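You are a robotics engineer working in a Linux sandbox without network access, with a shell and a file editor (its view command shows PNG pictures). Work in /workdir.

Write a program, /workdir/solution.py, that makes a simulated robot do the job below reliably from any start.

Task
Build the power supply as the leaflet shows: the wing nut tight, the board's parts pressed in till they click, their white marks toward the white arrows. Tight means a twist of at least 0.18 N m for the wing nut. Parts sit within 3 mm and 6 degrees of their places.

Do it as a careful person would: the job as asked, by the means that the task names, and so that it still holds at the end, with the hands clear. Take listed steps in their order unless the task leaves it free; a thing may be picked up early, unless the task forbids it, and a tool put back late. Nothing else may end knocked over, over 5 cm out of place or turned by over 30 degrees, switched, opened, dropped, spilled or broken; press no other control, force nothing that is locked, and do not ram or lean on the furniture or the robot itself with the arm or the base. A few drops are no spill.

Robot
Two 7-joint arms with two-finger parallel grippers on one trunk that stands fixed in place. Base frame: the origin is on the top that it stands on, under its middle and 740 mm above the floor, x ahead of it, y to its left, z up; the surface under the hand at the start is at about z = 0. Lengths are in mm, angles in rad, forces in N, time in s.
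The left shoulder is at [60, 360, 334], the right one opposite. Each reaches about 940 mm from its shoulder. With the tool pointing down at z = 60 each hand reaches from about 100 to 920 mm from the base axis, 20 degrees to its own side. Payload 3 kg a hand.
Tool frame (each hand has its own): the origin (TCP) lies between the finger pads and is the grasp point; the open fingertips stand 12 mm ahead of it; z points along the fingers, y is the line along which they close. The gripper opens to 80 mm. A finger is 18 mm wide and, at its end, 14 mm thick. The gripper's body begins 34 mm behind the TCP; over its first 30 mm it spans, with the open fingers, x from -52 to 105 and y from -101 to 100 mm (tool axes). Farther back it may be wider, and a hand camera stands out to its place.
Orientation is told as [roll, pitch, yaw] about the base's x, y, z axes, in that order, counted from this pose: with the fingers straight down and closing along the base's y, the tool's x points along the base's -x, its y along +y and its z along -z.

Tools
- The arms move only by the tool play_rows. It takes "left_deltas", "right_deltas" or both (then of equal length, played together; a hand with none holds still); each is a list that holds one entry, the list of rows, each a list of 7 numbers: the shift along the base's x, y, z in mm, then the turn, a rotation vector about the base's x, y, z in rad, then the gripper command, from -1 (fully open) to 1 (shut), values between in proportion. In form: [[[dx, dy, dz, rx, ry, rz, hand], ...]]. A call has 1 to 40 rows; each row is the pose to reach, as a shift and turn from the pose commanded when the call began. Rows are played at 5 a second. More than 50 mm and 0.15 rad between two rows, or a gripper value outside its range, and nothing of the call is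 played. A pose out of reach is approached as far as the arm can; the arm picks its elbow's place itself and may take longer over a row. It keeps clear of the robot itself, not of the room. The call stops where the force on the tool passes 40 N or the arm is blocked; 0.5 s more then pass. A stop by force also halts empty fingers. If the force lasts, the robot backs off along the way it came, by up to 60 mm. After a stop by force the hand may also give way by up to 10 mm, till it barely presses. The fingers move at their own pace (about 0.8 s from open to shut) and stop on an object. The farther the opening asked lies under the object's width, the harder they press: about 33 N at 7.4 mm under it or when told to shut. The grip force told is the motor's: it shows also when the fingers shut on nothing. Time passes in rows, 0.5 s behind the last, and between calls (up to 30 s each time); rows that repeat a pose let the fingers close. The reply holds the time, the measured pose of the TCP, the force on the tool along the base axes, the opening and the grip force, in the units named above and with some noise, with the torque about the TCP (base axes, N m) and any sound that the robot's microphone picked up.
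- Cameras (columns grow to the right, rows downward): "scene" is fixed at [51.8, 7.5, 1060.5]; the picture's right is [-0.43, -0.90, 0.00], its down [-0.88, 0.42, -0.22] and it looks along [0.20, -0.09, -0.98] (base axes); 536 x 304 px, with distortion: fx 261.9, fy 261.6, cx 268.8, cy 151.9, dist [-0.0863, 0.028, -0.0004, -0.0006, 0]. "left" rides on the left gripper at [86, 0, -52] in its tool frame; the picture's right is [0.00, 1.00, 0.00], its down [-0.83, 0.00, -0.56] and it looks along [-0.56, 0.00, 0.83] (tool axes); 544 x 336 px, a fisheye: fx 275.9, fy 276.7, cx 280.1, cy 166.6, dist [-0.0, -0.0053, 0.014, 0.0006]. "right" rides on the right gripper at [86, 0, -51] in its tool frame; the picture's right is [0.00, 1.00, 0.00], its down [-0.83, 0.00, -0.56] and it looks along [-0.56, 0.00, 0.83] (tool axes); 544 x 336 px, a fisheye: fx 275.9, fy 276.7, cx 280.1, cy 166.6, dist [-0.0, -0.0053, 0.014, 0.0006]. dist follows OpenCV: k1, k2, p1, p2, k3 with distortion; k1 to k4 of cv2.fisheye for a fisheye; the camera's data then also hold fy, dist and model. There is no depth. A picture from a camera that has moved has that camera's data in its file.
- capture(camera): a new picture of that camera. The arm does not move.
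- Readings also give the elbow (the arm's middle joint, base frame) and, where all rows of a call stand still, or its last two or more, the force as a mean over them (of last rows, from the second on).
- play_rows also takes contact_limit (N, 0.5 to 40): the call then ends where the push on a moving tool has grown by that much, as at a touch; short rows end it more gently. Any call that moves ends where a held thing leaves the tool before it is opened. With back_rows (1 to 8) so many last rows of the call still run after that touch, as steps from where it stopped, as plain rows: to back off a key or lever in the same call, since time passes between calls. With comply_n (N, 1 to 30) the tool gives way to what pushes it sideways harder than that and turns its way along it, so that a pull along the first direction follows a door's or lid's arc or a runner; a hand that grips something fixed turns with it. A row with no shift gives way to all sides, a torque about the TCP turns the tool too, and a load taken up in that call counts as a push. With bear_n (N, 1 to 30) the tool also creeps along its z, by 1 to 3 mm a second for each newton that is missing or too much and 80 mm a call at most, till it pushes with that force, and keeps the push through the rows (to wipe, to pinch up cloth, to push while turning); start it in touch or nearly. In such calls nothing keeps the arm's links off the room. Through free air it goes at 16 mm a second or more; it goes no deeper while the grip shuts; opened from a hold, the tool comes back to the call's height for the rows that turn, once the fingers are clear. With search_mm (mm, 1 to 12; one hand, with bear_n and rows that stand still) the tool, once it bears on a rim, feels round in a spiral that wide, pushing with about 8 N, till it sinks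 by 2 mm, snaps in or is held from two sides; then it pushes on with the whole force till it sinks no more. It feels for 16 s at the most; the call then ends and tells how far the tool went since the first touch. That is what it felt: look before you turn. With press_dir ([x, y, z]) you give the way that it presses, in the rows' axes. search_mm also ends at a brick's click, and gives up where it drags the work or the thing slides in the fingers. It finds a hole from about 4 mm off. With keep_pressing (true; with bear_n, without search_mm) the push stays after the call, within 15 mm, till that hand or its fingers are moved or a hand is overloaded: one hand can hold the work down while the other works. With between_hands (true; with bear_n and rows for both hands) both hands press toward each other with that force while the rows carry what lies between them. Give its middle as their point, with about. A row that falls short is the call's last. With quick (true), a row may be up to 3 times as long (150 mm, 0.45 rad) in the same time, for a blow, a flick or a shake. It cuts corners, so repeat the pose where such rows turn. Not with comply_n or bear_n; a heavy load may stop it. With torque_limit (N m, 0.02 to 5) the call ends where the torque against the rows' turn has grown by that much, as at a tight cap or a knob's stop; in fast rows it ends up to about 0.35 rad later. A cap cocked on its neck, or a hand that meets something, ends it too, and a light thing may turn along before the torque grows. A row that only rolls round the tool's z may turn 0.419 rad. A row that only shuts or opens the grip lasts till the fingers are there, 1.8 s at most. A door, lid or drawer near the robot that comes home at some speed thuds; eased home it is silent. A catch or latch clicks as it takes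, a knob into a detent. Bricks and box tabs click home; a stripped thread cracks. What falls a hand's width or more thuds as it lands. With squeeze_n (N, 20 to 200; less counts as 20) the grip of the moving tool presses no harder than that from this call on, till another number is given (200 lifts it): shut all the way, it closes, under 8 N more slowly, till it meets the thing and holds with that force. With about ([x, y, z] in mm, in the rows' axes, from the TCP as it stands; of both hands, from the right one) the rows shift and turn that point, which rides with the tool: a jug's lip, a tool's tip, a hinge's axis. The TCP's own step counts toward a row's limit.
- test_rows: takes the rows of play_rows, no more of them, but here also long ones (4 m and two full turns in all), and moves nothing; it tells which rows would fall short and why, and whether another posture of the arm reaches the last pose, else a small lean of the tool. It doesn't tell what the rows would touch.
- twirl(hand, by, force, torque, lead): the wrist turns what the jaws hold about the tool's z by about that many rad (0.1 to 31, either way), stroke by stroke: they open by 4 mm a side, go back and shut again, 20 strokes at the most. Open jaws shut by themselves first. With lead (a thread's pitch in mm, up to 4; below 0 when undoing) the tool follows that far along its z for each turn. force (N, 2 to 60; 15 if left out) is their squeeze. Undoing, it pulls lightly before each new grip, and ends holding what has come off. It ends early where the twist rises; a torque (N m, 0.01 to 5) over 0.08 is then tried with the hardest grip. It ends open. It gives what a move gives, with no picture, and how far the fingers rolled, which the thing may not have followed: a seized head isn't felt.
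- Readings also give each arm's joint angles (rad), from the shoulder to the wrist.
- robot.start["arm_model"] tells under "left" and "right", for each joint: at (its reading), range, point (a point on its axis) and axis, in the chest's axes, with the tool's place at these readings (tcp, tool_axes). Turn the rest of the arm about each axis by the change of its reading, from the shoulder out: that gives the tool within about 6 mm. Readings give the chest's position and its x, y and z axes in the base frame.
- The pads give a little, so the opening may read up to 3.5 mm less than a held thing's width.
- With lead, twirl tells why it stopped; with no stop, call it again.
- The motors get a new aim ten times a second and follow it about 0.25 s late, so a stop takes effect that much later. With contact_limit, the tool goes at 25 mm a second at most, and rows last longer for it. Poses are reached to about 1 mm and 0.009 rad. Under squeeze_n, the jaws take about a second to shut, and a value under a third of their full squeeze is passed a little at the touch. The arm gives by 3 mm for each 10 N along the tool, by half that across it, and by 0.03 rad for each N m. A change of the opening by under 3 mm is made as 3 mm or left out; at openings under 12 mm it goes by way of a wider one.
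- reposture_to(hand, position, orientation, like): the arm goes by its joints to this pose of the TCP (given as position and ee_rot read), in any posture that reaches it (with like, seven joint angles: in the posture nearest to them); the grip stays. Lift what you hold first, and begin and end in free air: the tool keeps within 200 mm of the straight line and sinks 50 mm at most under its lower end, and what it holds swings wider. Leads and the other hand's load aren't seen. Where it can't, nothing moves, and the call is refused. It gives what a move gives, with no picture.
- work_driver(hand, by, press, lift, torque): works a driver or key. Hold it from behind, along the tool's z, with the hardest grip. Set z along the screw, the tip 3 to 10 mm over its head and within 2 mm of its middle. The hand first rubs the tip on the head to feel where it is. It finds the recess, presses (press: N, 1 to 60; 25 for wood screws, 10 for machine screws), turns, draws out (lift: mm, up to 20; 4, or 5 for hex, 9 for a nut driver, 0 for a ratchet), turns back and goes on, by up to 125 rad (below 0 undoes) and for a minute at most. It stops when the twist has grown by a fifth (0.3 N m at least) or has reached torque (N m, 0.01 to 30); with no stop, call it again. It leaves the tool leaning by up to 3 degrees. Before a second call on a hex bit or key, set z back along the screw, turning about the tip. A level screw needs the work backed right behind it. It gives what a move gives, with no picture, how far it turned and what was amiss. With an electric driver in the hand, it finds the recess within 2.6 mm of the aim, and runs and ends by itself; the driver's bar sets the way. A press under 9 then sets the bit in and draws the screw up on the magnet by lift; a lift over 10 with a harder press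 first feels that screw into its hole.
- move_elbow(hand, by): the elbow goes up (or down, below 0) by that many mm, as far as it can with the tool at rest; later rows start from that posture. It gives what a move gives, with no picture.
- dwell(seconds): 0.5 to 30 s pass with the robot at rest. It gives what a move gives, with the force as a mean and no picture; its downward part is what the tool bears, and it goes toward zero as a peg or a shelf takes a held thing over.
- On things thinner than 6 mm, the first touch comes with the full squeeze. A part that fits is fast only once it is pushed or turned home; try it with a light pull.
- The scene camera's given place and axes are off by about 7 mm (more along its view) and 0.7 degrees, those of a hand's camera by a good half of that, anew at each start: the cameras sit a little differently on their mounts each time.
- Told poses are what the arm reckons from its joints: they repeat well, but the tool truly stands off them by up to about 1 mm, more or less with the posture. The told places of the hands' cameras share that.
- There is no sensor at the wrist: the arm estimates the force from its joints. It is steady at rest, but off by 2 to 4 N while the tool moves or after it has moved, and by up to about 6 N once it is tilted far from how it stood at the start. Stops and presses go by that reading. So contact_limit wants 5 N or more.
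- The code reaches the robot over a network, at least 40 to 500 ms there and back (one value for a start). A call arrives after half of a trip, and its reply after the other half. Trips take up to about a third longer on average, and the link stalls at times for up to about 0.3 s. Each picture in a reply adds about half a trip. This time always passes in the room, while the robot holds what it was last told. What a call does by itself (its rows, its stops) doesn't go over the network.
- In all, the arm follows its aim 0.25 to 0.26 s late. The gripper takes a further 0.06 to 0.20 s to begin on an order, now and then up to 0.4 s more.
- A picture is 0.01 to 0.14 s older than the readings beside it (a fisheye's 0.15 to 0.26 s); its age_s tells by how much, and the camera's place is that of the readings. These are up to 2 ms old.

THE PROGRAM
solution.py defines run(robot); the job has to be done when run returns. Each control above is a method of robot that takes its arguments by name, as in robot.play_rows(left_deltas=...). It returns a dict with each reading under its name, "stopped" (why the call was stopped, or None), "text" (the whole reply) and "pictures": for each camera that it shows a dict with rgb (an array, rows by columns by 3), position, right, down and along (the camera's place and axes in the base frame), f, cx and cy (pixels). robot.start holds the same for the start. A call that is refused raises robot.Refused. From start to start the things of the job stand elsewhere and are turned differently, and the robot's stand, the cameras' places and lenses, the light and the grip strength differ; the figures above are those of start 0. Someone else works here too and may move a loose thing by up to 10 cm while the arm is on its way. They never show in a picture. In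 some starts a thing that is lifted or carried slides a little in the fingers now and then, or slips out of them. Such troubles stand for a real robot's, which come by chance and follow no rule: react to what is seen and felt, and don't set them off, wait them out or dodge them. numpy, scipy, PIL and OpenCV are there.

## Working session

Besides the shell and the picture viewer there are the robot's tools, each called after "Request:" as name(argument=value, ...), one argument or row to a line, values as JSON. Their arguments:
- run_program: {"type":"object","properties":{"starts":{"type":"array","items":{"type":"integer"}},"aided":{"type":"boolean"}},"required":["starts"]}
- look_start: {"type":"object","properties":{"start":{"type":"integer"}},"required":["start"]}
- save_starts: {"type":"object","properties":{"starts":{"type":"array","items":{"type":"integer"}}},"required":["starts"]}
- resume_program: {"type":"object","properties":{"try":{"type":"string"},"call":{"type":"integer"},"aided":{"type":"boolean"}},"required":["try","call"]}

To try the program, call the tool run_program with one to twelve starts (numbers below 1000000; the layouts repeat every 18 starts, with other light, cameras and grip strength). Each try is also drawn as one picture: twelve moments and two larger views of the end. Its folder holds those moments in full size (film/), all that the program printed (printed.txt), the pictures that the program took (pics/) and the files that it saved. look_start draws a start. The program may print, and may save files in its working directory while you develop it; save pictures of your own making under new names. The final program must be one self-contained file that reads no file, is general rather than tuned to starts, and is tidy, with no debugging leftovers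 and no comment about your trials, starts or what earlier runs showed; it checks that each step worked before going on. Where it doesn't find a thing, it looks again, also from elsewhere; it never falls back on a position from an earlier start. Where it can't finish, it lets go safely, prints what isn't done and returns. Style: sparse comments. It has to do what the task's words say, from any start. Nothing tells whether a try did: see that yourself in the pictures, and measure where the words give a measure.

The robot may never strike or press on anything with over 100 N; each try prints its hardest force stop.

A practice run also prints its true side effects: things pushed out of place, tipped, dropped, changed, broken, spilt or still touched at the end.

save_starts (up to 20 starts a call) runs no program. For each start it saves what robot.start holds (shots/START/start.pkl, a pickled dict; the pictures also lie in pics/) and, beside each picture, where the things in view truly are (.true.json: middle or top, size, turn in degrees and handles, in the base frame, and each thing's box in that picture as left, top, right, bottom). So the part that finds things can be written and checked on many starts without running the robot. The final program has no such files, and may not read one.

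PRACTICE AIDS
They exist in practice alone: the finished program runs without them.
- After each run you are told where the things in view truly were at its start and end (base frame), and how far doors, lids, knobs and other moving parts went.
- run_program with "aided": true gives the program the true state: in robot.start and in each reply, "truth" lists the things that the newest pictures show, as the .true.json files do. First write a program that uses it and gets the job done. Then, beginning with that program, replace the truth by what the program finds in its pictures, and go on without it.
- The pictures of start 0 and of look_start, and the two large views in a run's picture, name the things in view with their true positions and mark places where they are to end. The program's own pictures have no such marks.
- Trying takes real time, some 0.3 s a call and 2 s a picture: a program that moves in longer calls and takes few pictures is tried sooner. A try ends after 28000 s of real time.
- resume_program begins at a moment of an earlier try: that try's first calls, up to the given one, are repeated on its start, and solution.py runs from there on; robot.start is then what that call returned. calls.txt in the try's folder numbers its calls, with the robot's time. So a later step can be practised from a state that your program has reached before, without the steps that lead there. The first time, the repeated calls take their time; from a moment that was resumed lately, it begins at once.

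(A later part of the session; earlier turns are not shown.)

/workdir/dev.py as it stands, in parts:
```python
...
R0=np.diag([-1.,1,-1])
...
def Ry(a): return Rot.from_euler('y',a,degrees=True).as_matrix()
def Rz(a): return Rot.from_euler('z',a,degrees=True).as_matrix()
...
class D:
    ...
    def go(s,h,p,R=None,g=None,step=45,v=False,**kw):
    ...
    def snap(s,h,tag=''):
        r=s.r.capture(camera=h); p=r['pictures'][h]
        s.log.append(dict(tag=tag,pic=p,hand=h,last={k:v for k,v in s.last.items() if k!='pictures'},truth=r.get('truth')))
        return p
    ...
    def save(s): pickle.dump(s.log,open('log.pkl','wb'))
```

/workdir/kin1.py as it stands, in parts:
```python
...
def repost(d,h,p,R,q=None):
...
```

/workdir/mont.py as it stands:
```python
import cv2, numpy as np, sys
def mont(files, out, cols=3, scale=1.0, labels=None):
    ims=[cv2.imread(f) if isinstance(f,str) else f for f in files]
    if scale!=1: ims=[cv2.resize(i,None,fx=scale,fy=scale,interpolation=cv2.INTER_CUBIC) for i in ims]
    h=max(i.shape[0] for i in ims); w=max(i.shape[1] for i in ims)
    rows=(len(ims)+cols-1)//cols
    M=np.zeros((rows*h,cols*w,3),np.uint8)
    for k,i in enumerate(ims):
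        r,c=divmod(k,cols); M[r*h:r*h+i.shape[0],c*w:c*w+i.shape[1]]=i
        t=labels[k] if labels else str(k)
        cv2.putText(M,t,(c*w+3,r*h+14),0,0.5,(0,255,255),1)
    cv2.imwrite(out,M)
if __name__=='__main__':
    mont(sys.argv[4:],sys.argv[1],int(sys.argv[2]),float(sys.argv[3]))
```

View /workdir/tmp/a.png

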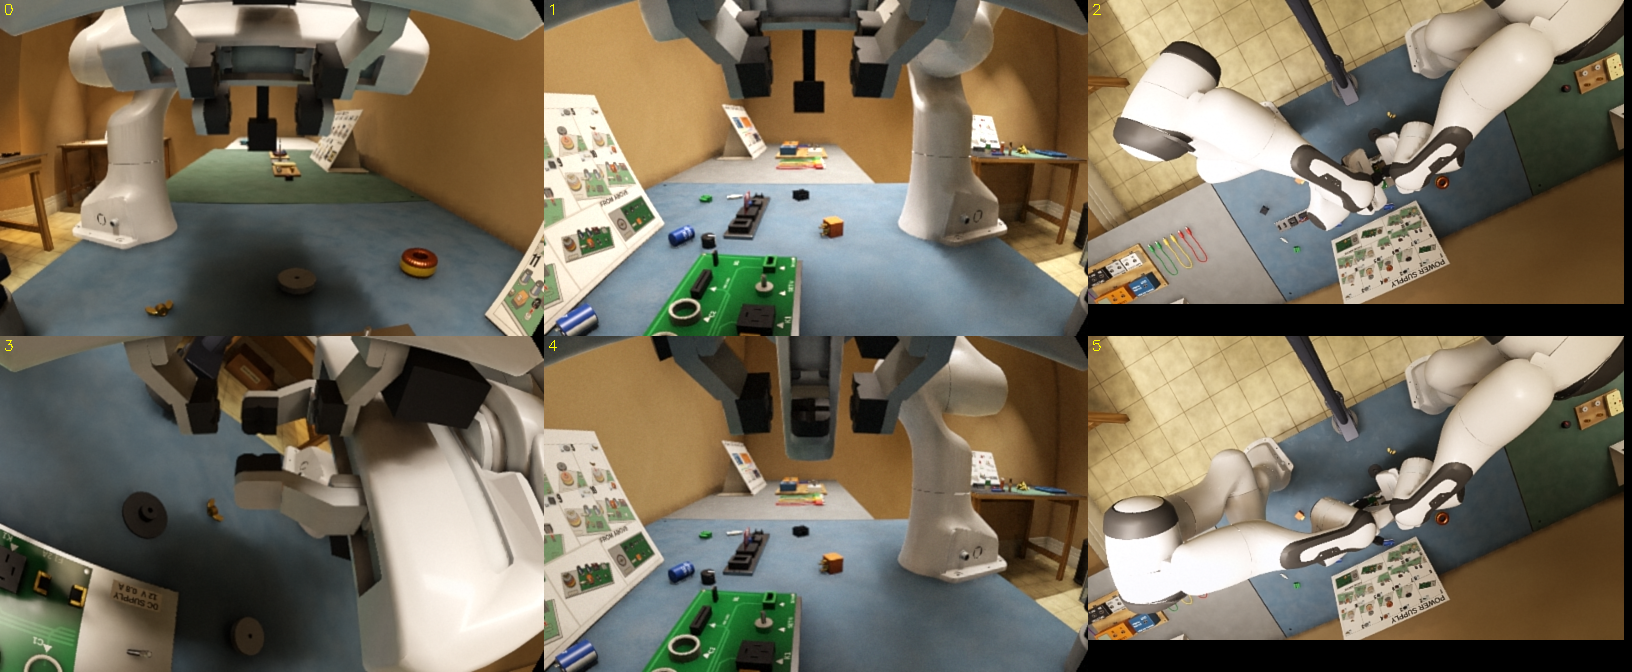

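View /workdir/tmp/b.png

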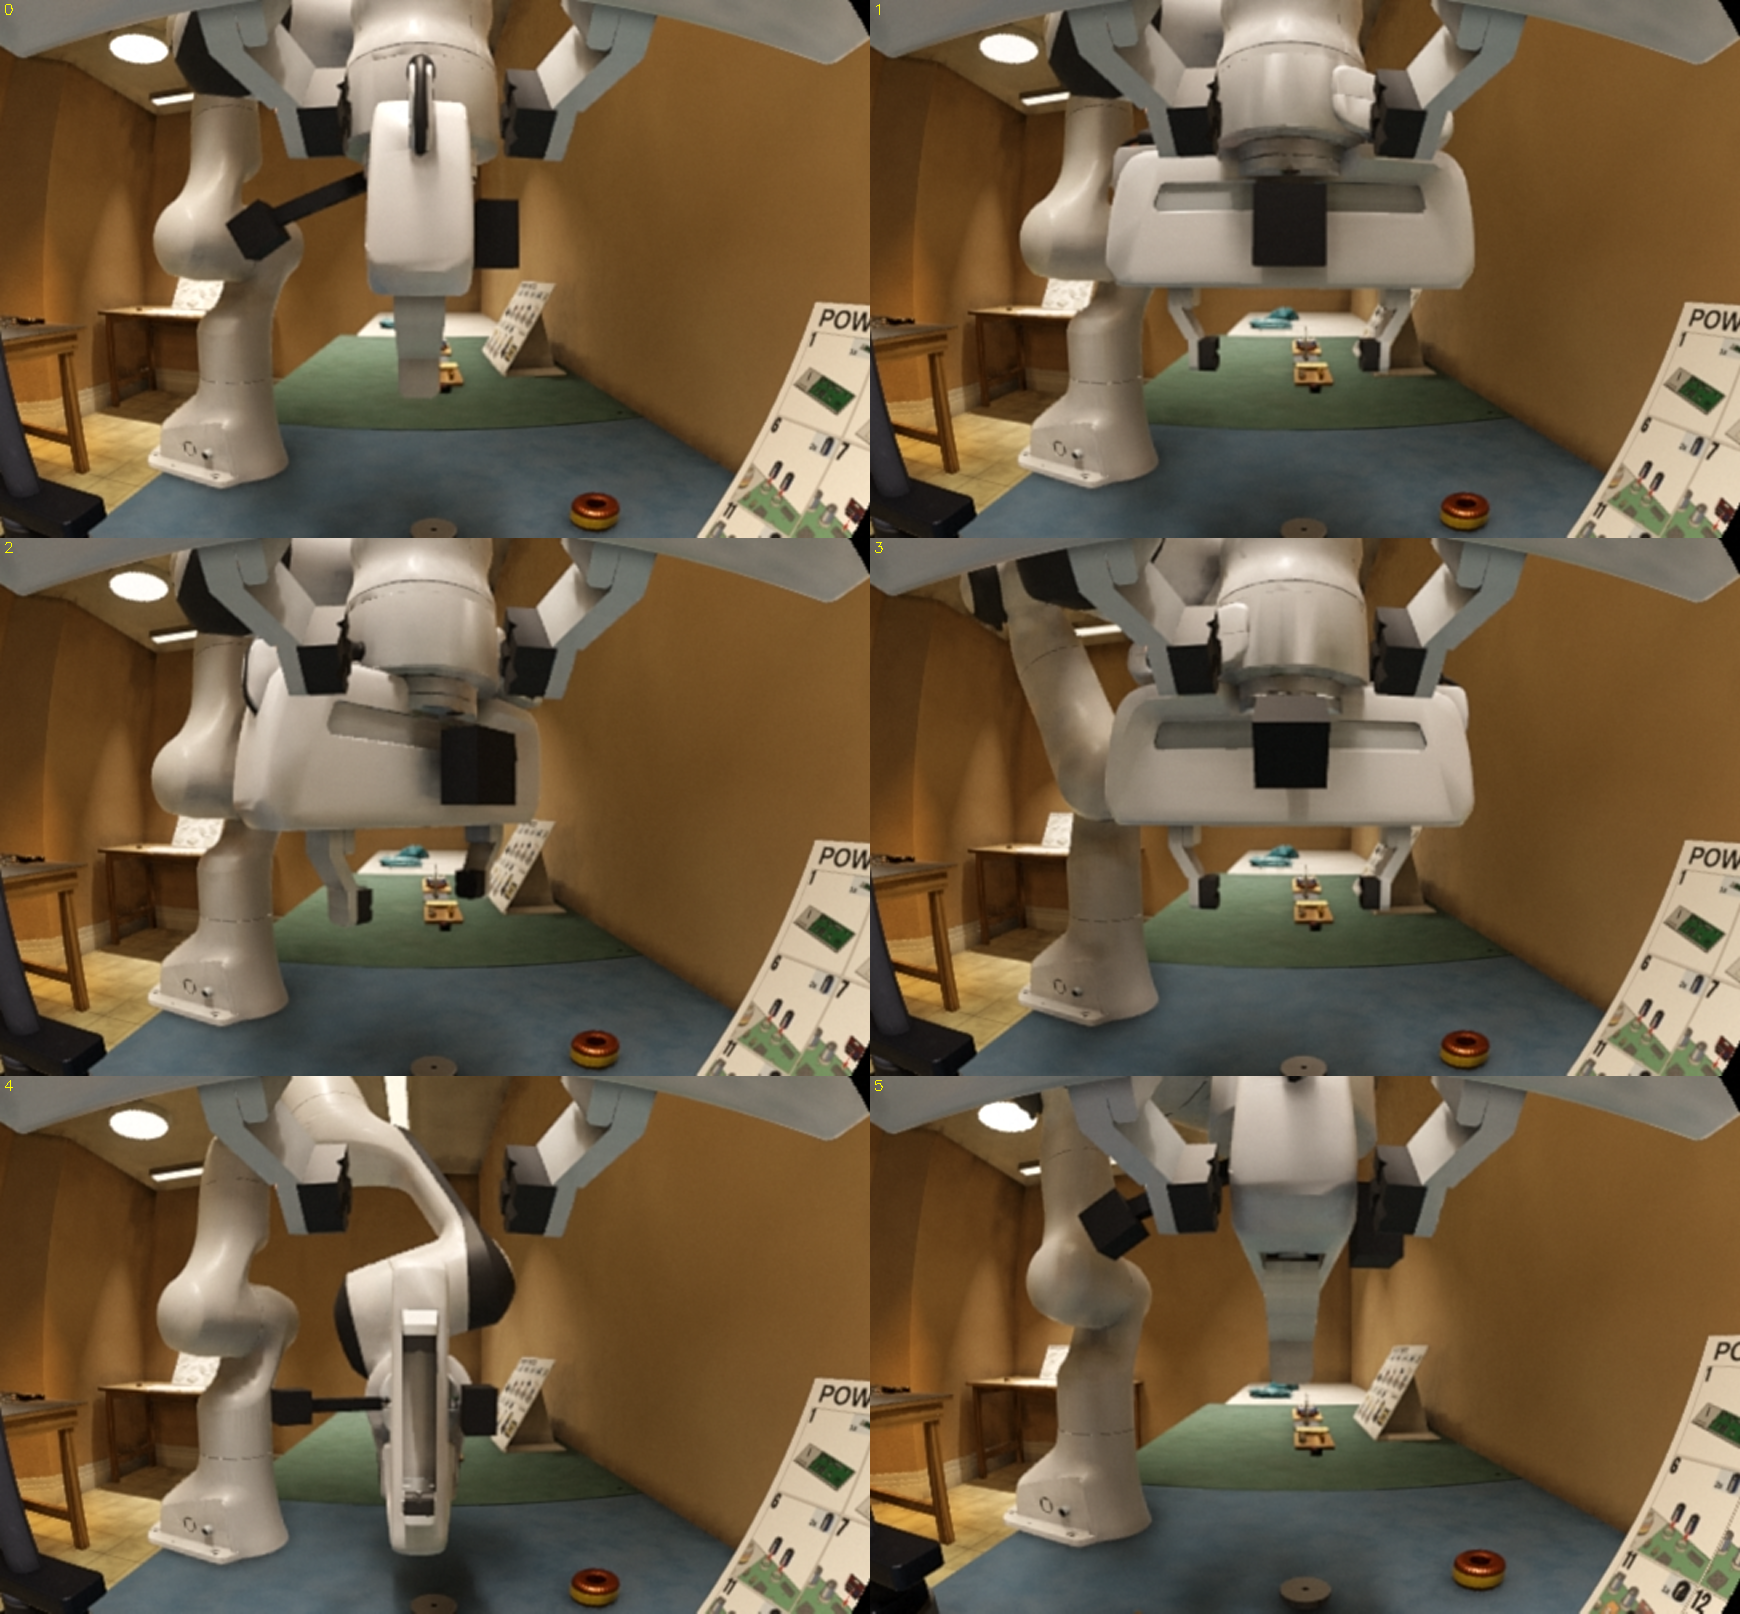

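```bash
cd /workdir
cat > exp.py <<'E'
def run(robot):
    d=D(robot)
    h='left'
    def view(target,yaw,tilt,dist,tag):
        R=Rz(yaw)@Ry(34-tilt)@R0
        c=np.array(target)-dist*R@np.array([-.56,0,.83]); p=c-R@np.array([86,0,-52.])
        if p[2]<82: print('low',p,tag); return
        if repost(d,h,p,R) is None: return
        d.go(h,p,R); d.snap(h,tag)
    d.go('left',[520,200,330],R0); d.go('right',[380,-420,330],R0)
    for y in(60,0,-60,-110):
        view([335,20+y,10],0,0,190,'board')
        view([300,20+y,10],0,34,160,'board')
        view([370,20+y,10],0,34,160,'board')
    view([335,120,30],0,34,170,'board')
    for y in(80,0,-80):
        view([335,20+y,10],-90,30,170,'board')
        view([335,20+y,10],90,30,170,'board')
    for y in(60,-70):
        view([335,20+y,10],-150,30,170,'board')
        view([335,20+y,15],-40,52,230,'board')
    d.go('left',[400,300,330]); repost(d,'left',[400,350,330],R0)
    h='right'
    for y in(-240,-300,-370):
        view([323,y,10],0,0,190,'holder')
        view([323,y,10],60,34,160,'holder')
        view([323,y,10],-100,34,160,'holder')
    for y in(40,-70):
        view([335,20+y,10],0,0,190,'board')
        view([335,20+y,10],90,30,170,'board')
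        view([335,20+y,10],-90,30,170,'board')
        view([300,20+y,10],0,34,160,'board')
    d.save()
E
cat dev.py kin1.py exp.py > solution.py
```

```text
(no output)
```

Request:
run_program(
  starts=[3],
  aided=true,
)

```text
start 3: the program ran to its end; ended at 207 s after 124 calls; force stops 0; side effects: none; picture: runs/007_start3/film.png
truly, at the start (base frame, mm): transformer seat middle [196.0, 264.0, 8.0], turned 125.0 degrees; toroid transformer middle [353.0, 283.0, 14.0], turned 166.0 degrees; clamp disc middle [564.0, 366.0, 8.0], turned 171.0 degrees; wing nut middle [308.0, 378.0, 7.0], turned -143.0 degrees; can capacitor middle [546.0, -396.0, 13.0], turned 60.0 degrees; can capacitor middle [175.0, -266.0, 13.0], turned 97.0 degrees; regulator card middle [317.0, -275.0, 35.0], turned -83.0 degrees; heat sink middle [447.0, -44.0, 11.0], turned 81.0 degrees; cartridge fuse middle [431.0, -164.0, 5.0], turned -176.0 degrees; plug-in relay middle [441.0, -286.0, 14.0], turned -178.0 degrees; pointer knob middle [533.0, -322.0, 10.0], turned 170.0 degrees; terminal plug middle [235.0, -24.0, 8.0], turned 67.0 degrees; power supply leaflet middle [590.0, -12.0, 133.0], turned -92.0 degrees; parts holder middle [323.0, -303.0, 11.0], turned -83.0 degrees; power supply chassis middle [335.0, 20.0, 30.0], turned -90.0 degrees
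truly, at the end (base frame, mm): toroid transformer middle [353.0, 283.0, 14.0], turned 166.0 degrees; clamp disc middle [564.0, 366.0, 8.0], turned 171.0 degrees; can capacitor middle [546.0, -396.0, 13.0], turned 60.0 degrees; can capacitor middle [175.0, -266.0, 13.0], turned 97.0 degrees; regulator card middle [317.0, -275.0, 35.0], turned -83.0 degrees; heat sink middle [447.0, -44.0, 11.0], turned 81.0 degrees; cartridge fuse middle [431.0, -164.0, 5.0], turned -176.0 degrees; plug-in relay middle [441.0, -286.0, 14.0], turned -178.0 degrees; pointer knob middle [533.0, -322.0, 10.0], turned 170.0 degrees; terminal plug middle [235.0, -24.0, 8.0], turned 67.0 degrees; power supply chassis middle [340.0, 18.0, 30.0], turned -91.0 degrees; parts holder middle [323.0, -303.0, 11.0], turned -83.0 degrees; power supply leaflet middle [648.0, 12.0, 133.0], turned -89.0 degrees
-1.32] [-0.   -0.   -0.    0.    0.   -0.   -0.01] None {}
repost left 4.7 s [0.1 0.  0.1] [-0.61  0.24  1.47  2.72 -1.32  0.29  1.38] [ 0.01 -0.04 -0.01  0.    0.03 -0.04 -0.02] None {}
repost left 4.8 s [-0.1 -0.1  0. ] [-1.09 -1.14  0.91  2.62  0.8   1.49 -0.69] [ 0.06  0.06 -0.03  0.01 -0.05 -0.05  0.05] None {}
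repost right 2.3 s [-0.2  0.5 -0.4] [0.17 0.12 0.12 2.56 0.17 1.04 0.16] [ 0.07 -0.   -0.07  0.    0.01 -0.   -0.01] None {}
repost right 3.4 s [ 0.1 -0.1 -0.4] [-0.75 -0.71  1.59  2.95  1.36  0.73 -1.5 ] [-0.    0.06 -0.01  0.   -0.04 -0.05  0.02] None {}
repost right 4.8 s [-0.1  0.2 -0.4] [-0.74 -1.01  1.64  2.92  1.5   1.01  1.26] [-0.01  0.07 -0.01 -0.   -0.03 -0.06  0.01] None {}
repost right 3.6 s [ 0.1  0.1 -0.3] [0.07 0.1  0.08 2.6  0.09 1.03 0.08] [-0.12  0.    0.12  0.   -0.01 -0.    0.01] None {}
repost right 4.4 s [-0.1  0.  -0.3] [ 1.16  0.35 -1.15  2.67 -2.34 -0.45  1.37] [ 0.03  0.02 -0.04  0.01  0.05 -0.01 -0.05] None {}
repost right 7.5 s [-0.4 -0.   0.3] [-0.65  0.33  1.08  2.65  2.39 -0.44 -0.29] [-0.02  0.01  0.03  0.   -0.03 -0.01  0.04] None {}
repost right 4.3 s [ 0.2  0.3 -0. ] [-0.03  0.09  0.01  2.61 -0.02  1.03 -0.01] [-0.09  0.    0.09 -0.   -0.01  0.    0.01] None {}
repost right 4.3 s [ 0.4 -0.3  0. ] [ 0.87  0.31 -1.12  2.68 -2.4  -0.42  1.17] [ 0.04  0.02 -0.04  0.01  0.04 -0.01 -0.04] None {}
repost right 5.8 s [0.2 0.2 0.2] [ 0.87  0.31 -1.09  2.67 -2.42 -0.42 -2.28] [ 0.01  0.   -0.   -0.   -0.   -0.    0.01] None {}
repost right 5.1 s [-0.3  0.  -0.2] [0.4  0.54 0.42 1.98 0.23 1.09 0.66] [ 0.01 -0.   -0.01 -0.    0.01  0.   -0.01] None {}
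repost right 2.4 s [-0.3  0.4  0.2] [ 0.58  0.32  0.39  2.35 -0.31  0.57 -0.35] [-0.01  0.    0.01  0.   -0.01 -0.    0.01] None {}
repost right 4.8 s [-0.4 -0.6 -0.3] [-0.12  0.58  1.02  2.36 -0.89  0.58 -3.12] [ 0. -0. -0.  0.  0.  0. -0.] None {}
repost right 7.0 s [0.  0.  0.1] [ 0.57  0.3   0.44  2.45 -0.31  0.43  1.28] [ 0.04 -0.01 -0.04  0.    0.03 -0.01 -0.02] None {}
repost right 2.2 s [-0.3 -0.2  0.1] [0.33 0.35 0.32 2.24 0.28 1.06 0.46] [-0. -0.  0.  0.  0. -0. -0.] None {}
repost right 2.4 s [ 0.   0.2 -0.3] [ 0.14  0.15  0.66  2.64 -0.33  0.45 -0.47] [ 0.05 -0.   -0.05 -0.    0.01 -0.   -0.01] None {}
repost right 4.6 s [-0.2  0.  -0.2] [-0.72  0.83  1.36  2.59 -1.29  0.79 -3.03] [ 0.01 -0.02 -0.01  0.    0.01 -0.02 -0.01] None {}
repost right 5.3 s [-0.3  0.5  0.1] [-0.62 -0.89  1.76  2.63  1.34  0.9   0.04] [-0.01  0.04  0.01 -0.   -0.03 -0.03  0.01] None {}
```

```bash
cd /workdir; cut -c1-200 runs/007_start3/printed.txt | grep -v "None {}"; python3 - <<'E'
import cv2,pickle,numpy as np
from mont import mont
L=pickle.load(open('runs/007_start3/log.pkl','rb'))
prev=None
for i,e in enumerate(L):
    T={t['name'].split()[-1]:(t['centre'],t['yaw']) for t in e['truth']}
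    s=(T.get('leaflet'),T.get('chassis'))
    if s!=prev: print(i,e['hand'],e['last']['time'],e['last'][e['hand']+'_position'],s)
    prev=s
f=lambda e:cv2.rotate(e['pic']['rgb'][...,::-1].copy(),cv2.ROTATE_180)
mont([f(e) for e in L],'tmp/a.png',6,.55)
E
```

```text
0 left 6.4 [377.0, 80.1, 108.9] (([590.0, -12.0, 133.0], -92.0), ([335.0, 20.0, 30.0], -90.0))
20 left 94.0 [271.2, 134.1, 133.9] (([590.0, -12.0, 133.0], -92.0), ([340.0, 18.0, 30.0], -91.0))
28 right 146.5 [323.3, -296.5, 91.0] (([591.0, -16.0, 133.0], -91.0), ([340.0, 18.0, 30.0], -91.0))
32 right 170.2 [377.0, 59.7, 108.6] (([648.0, 12.0, 133.0], -89.0), ([340.0, 18.0, 30.0], -91.0))
```

View /workdir/tmp/a.png

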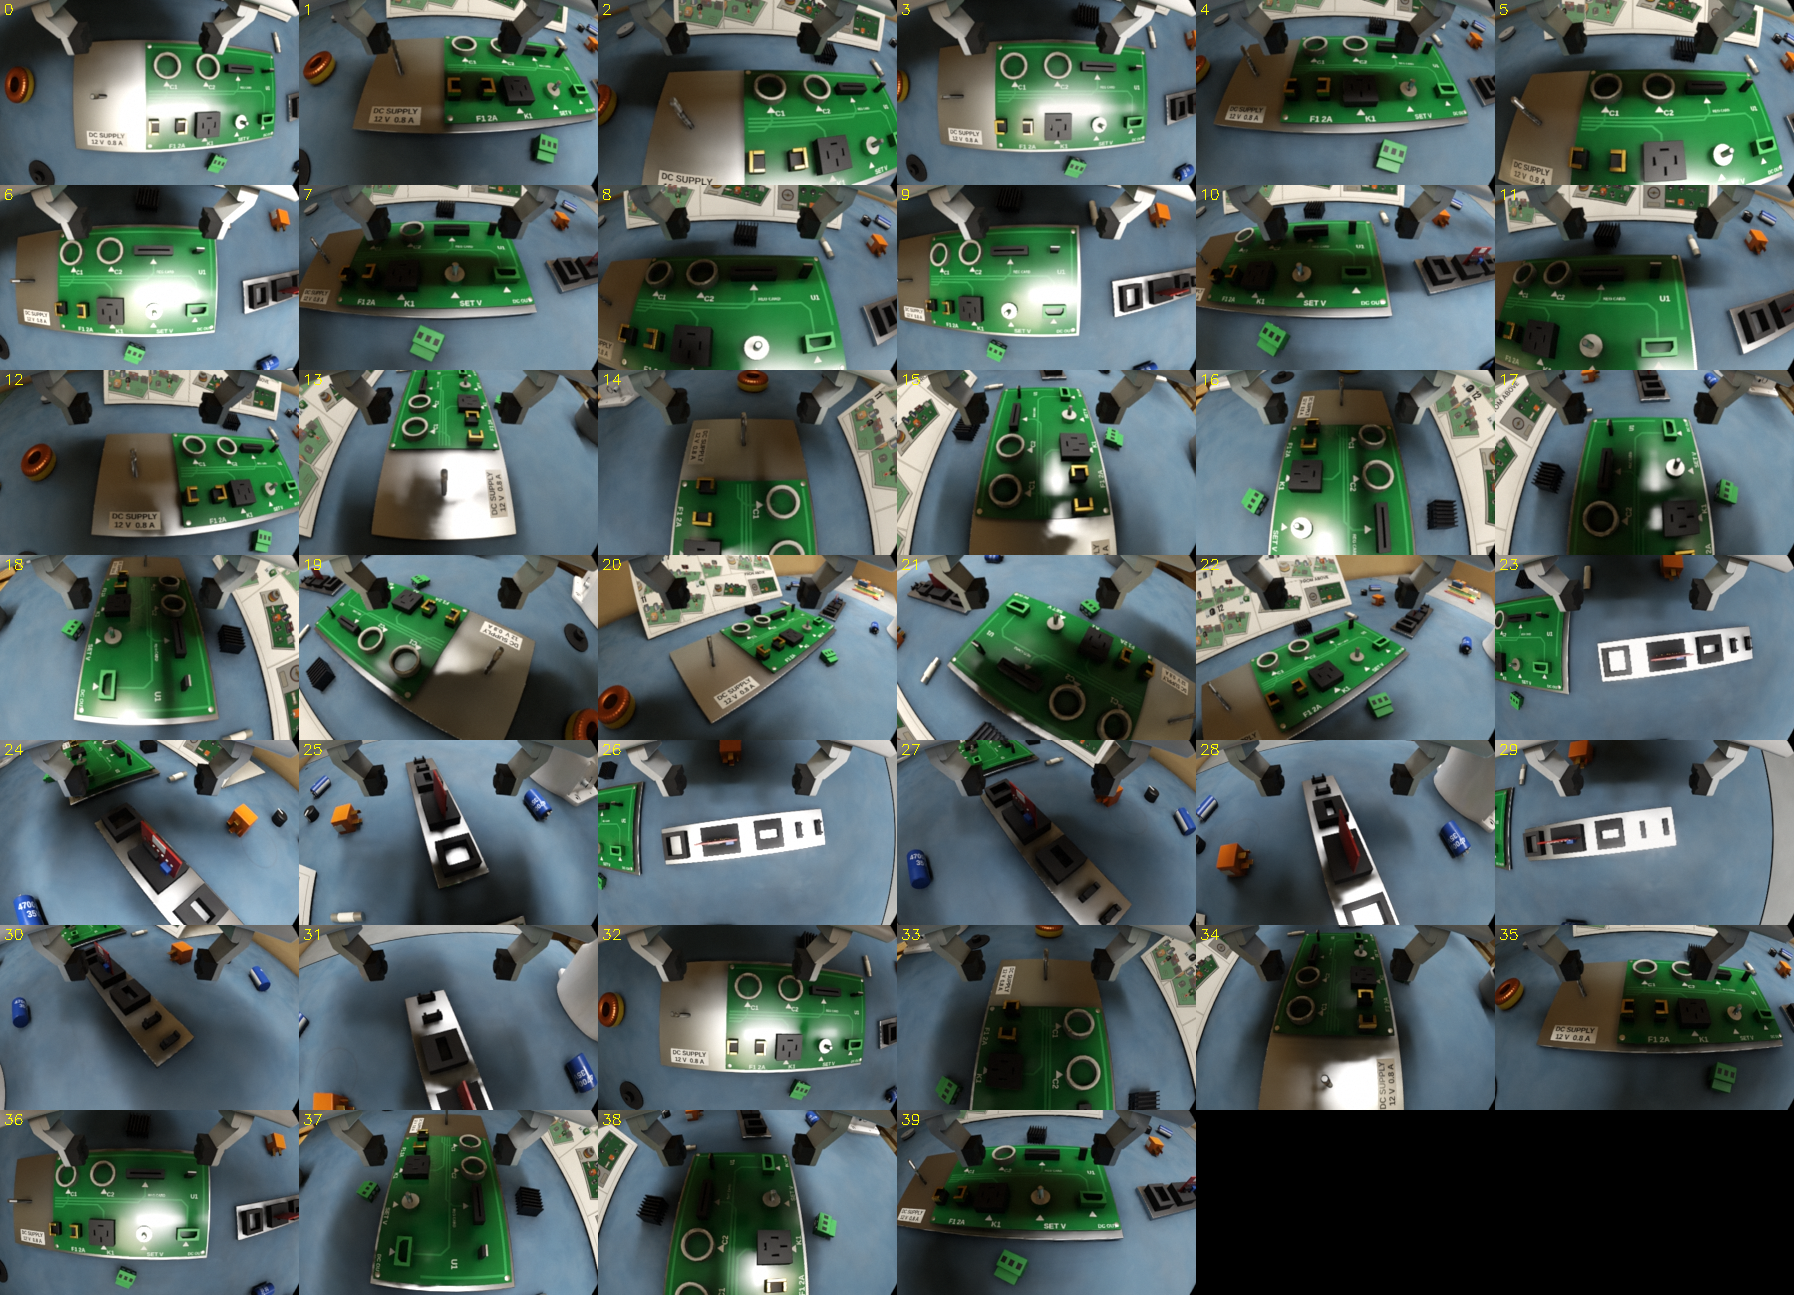

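```bash
cd /workdir
cat > cam0.py <<'E'
import numpy as np, cv2, pickle
from scipy.spatial.transform import Rotation as Rot
from scipy.optimize import least_squares
class V:
    def __init__(s,p,corr=np.zeros(6)):
        s.p=p; s.R0=Rot.from_matrix(np.c_[p['right'],p['down'],p['along']]).as_matrix(); s.c0=np.array(p['position']); s.set(corr)
        s.f=np.array([p['f'],p['fy']]); s.cc=np.array([p['cx'],p['cy']]); s.k=np.array(p['dist']); s.rgb=p['rgb']
    def set(s,c):
        s.R=s.R0@Rot.from_rotvec(c[3:]).as_matrix(); s.c=s.c0+s.R0@c[:3]
    def proj(s,P):
        q=(P-s.c)@s.R; r=np.hypot(q[...,0],q[...,1])+1e-12; t=np.arctan2(r,q[...,2]); t2=t*t
        td=t*(1+t2*(s.k[0]+t2*(s.k[1]+t2*(s.k[2]+t2*s.k[3]))))
        return q[...,:2]*(td/r)[...,None]*s.f+s.cc
    def ray(s,uv):
        m=(uv-s.cc)/s.f; td=np.linalg.norm(m,axis=-1)+1e-12; t=td.copy()
        for _ in range(8):
            t2=t*t; t=td/(1+t2*(s.k[0]+t2*(s.k[1]+t2*(s.k[2]+t2*s.k[3]))))
        return np.concatenate([m*(np.sin(t)/td)[...,None],np.cos(t)[...,None]],-1)@s.R.T
    def ortho(s,x0,x1,y0,y1,z,res):
        X,Y=np.meshgrid(np.arange(x1,x0,-res),np.arange(y1,y0,-res),indexing='ij')
        uv=s.proj(np.stack([X,Y,np.full_like(X,z)],-1)).astype(np.float32)
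        return cv2.remap(s.rgb,uv[...,0],uv[...,1],cv2.INTER_CUBIC)
E
cat > ba.py <<'E'
from cam0 import *
L=pickle.load(open('runs/007_start3/log.pkl','rb'))[:20]
Vs=[V(e['pic']) for e in L]
corr=np.zeros(6); zb=10; res=.3; x0,x1,y0,y1=255,415,-145,185
for it in range(4):
    for v in Vs: v.set(corr)
    O=[]
    for v in Vs:
        o=cv2.cvtColor(v.ortho(x0,x1,y0,y1,zb,res),cv2.COLOR_RGB2GRAY).astype(np.float32); O.append(np.log(o+10))
    # patches on flat print
    if it==0:
        cv2.imwrite('tmp/a.png',Vs[6].ortho(x0,x1,y0,y1,zb,.2)[...,::-1])
    break
E
python3 ba.py
```

```text
(no output)
```

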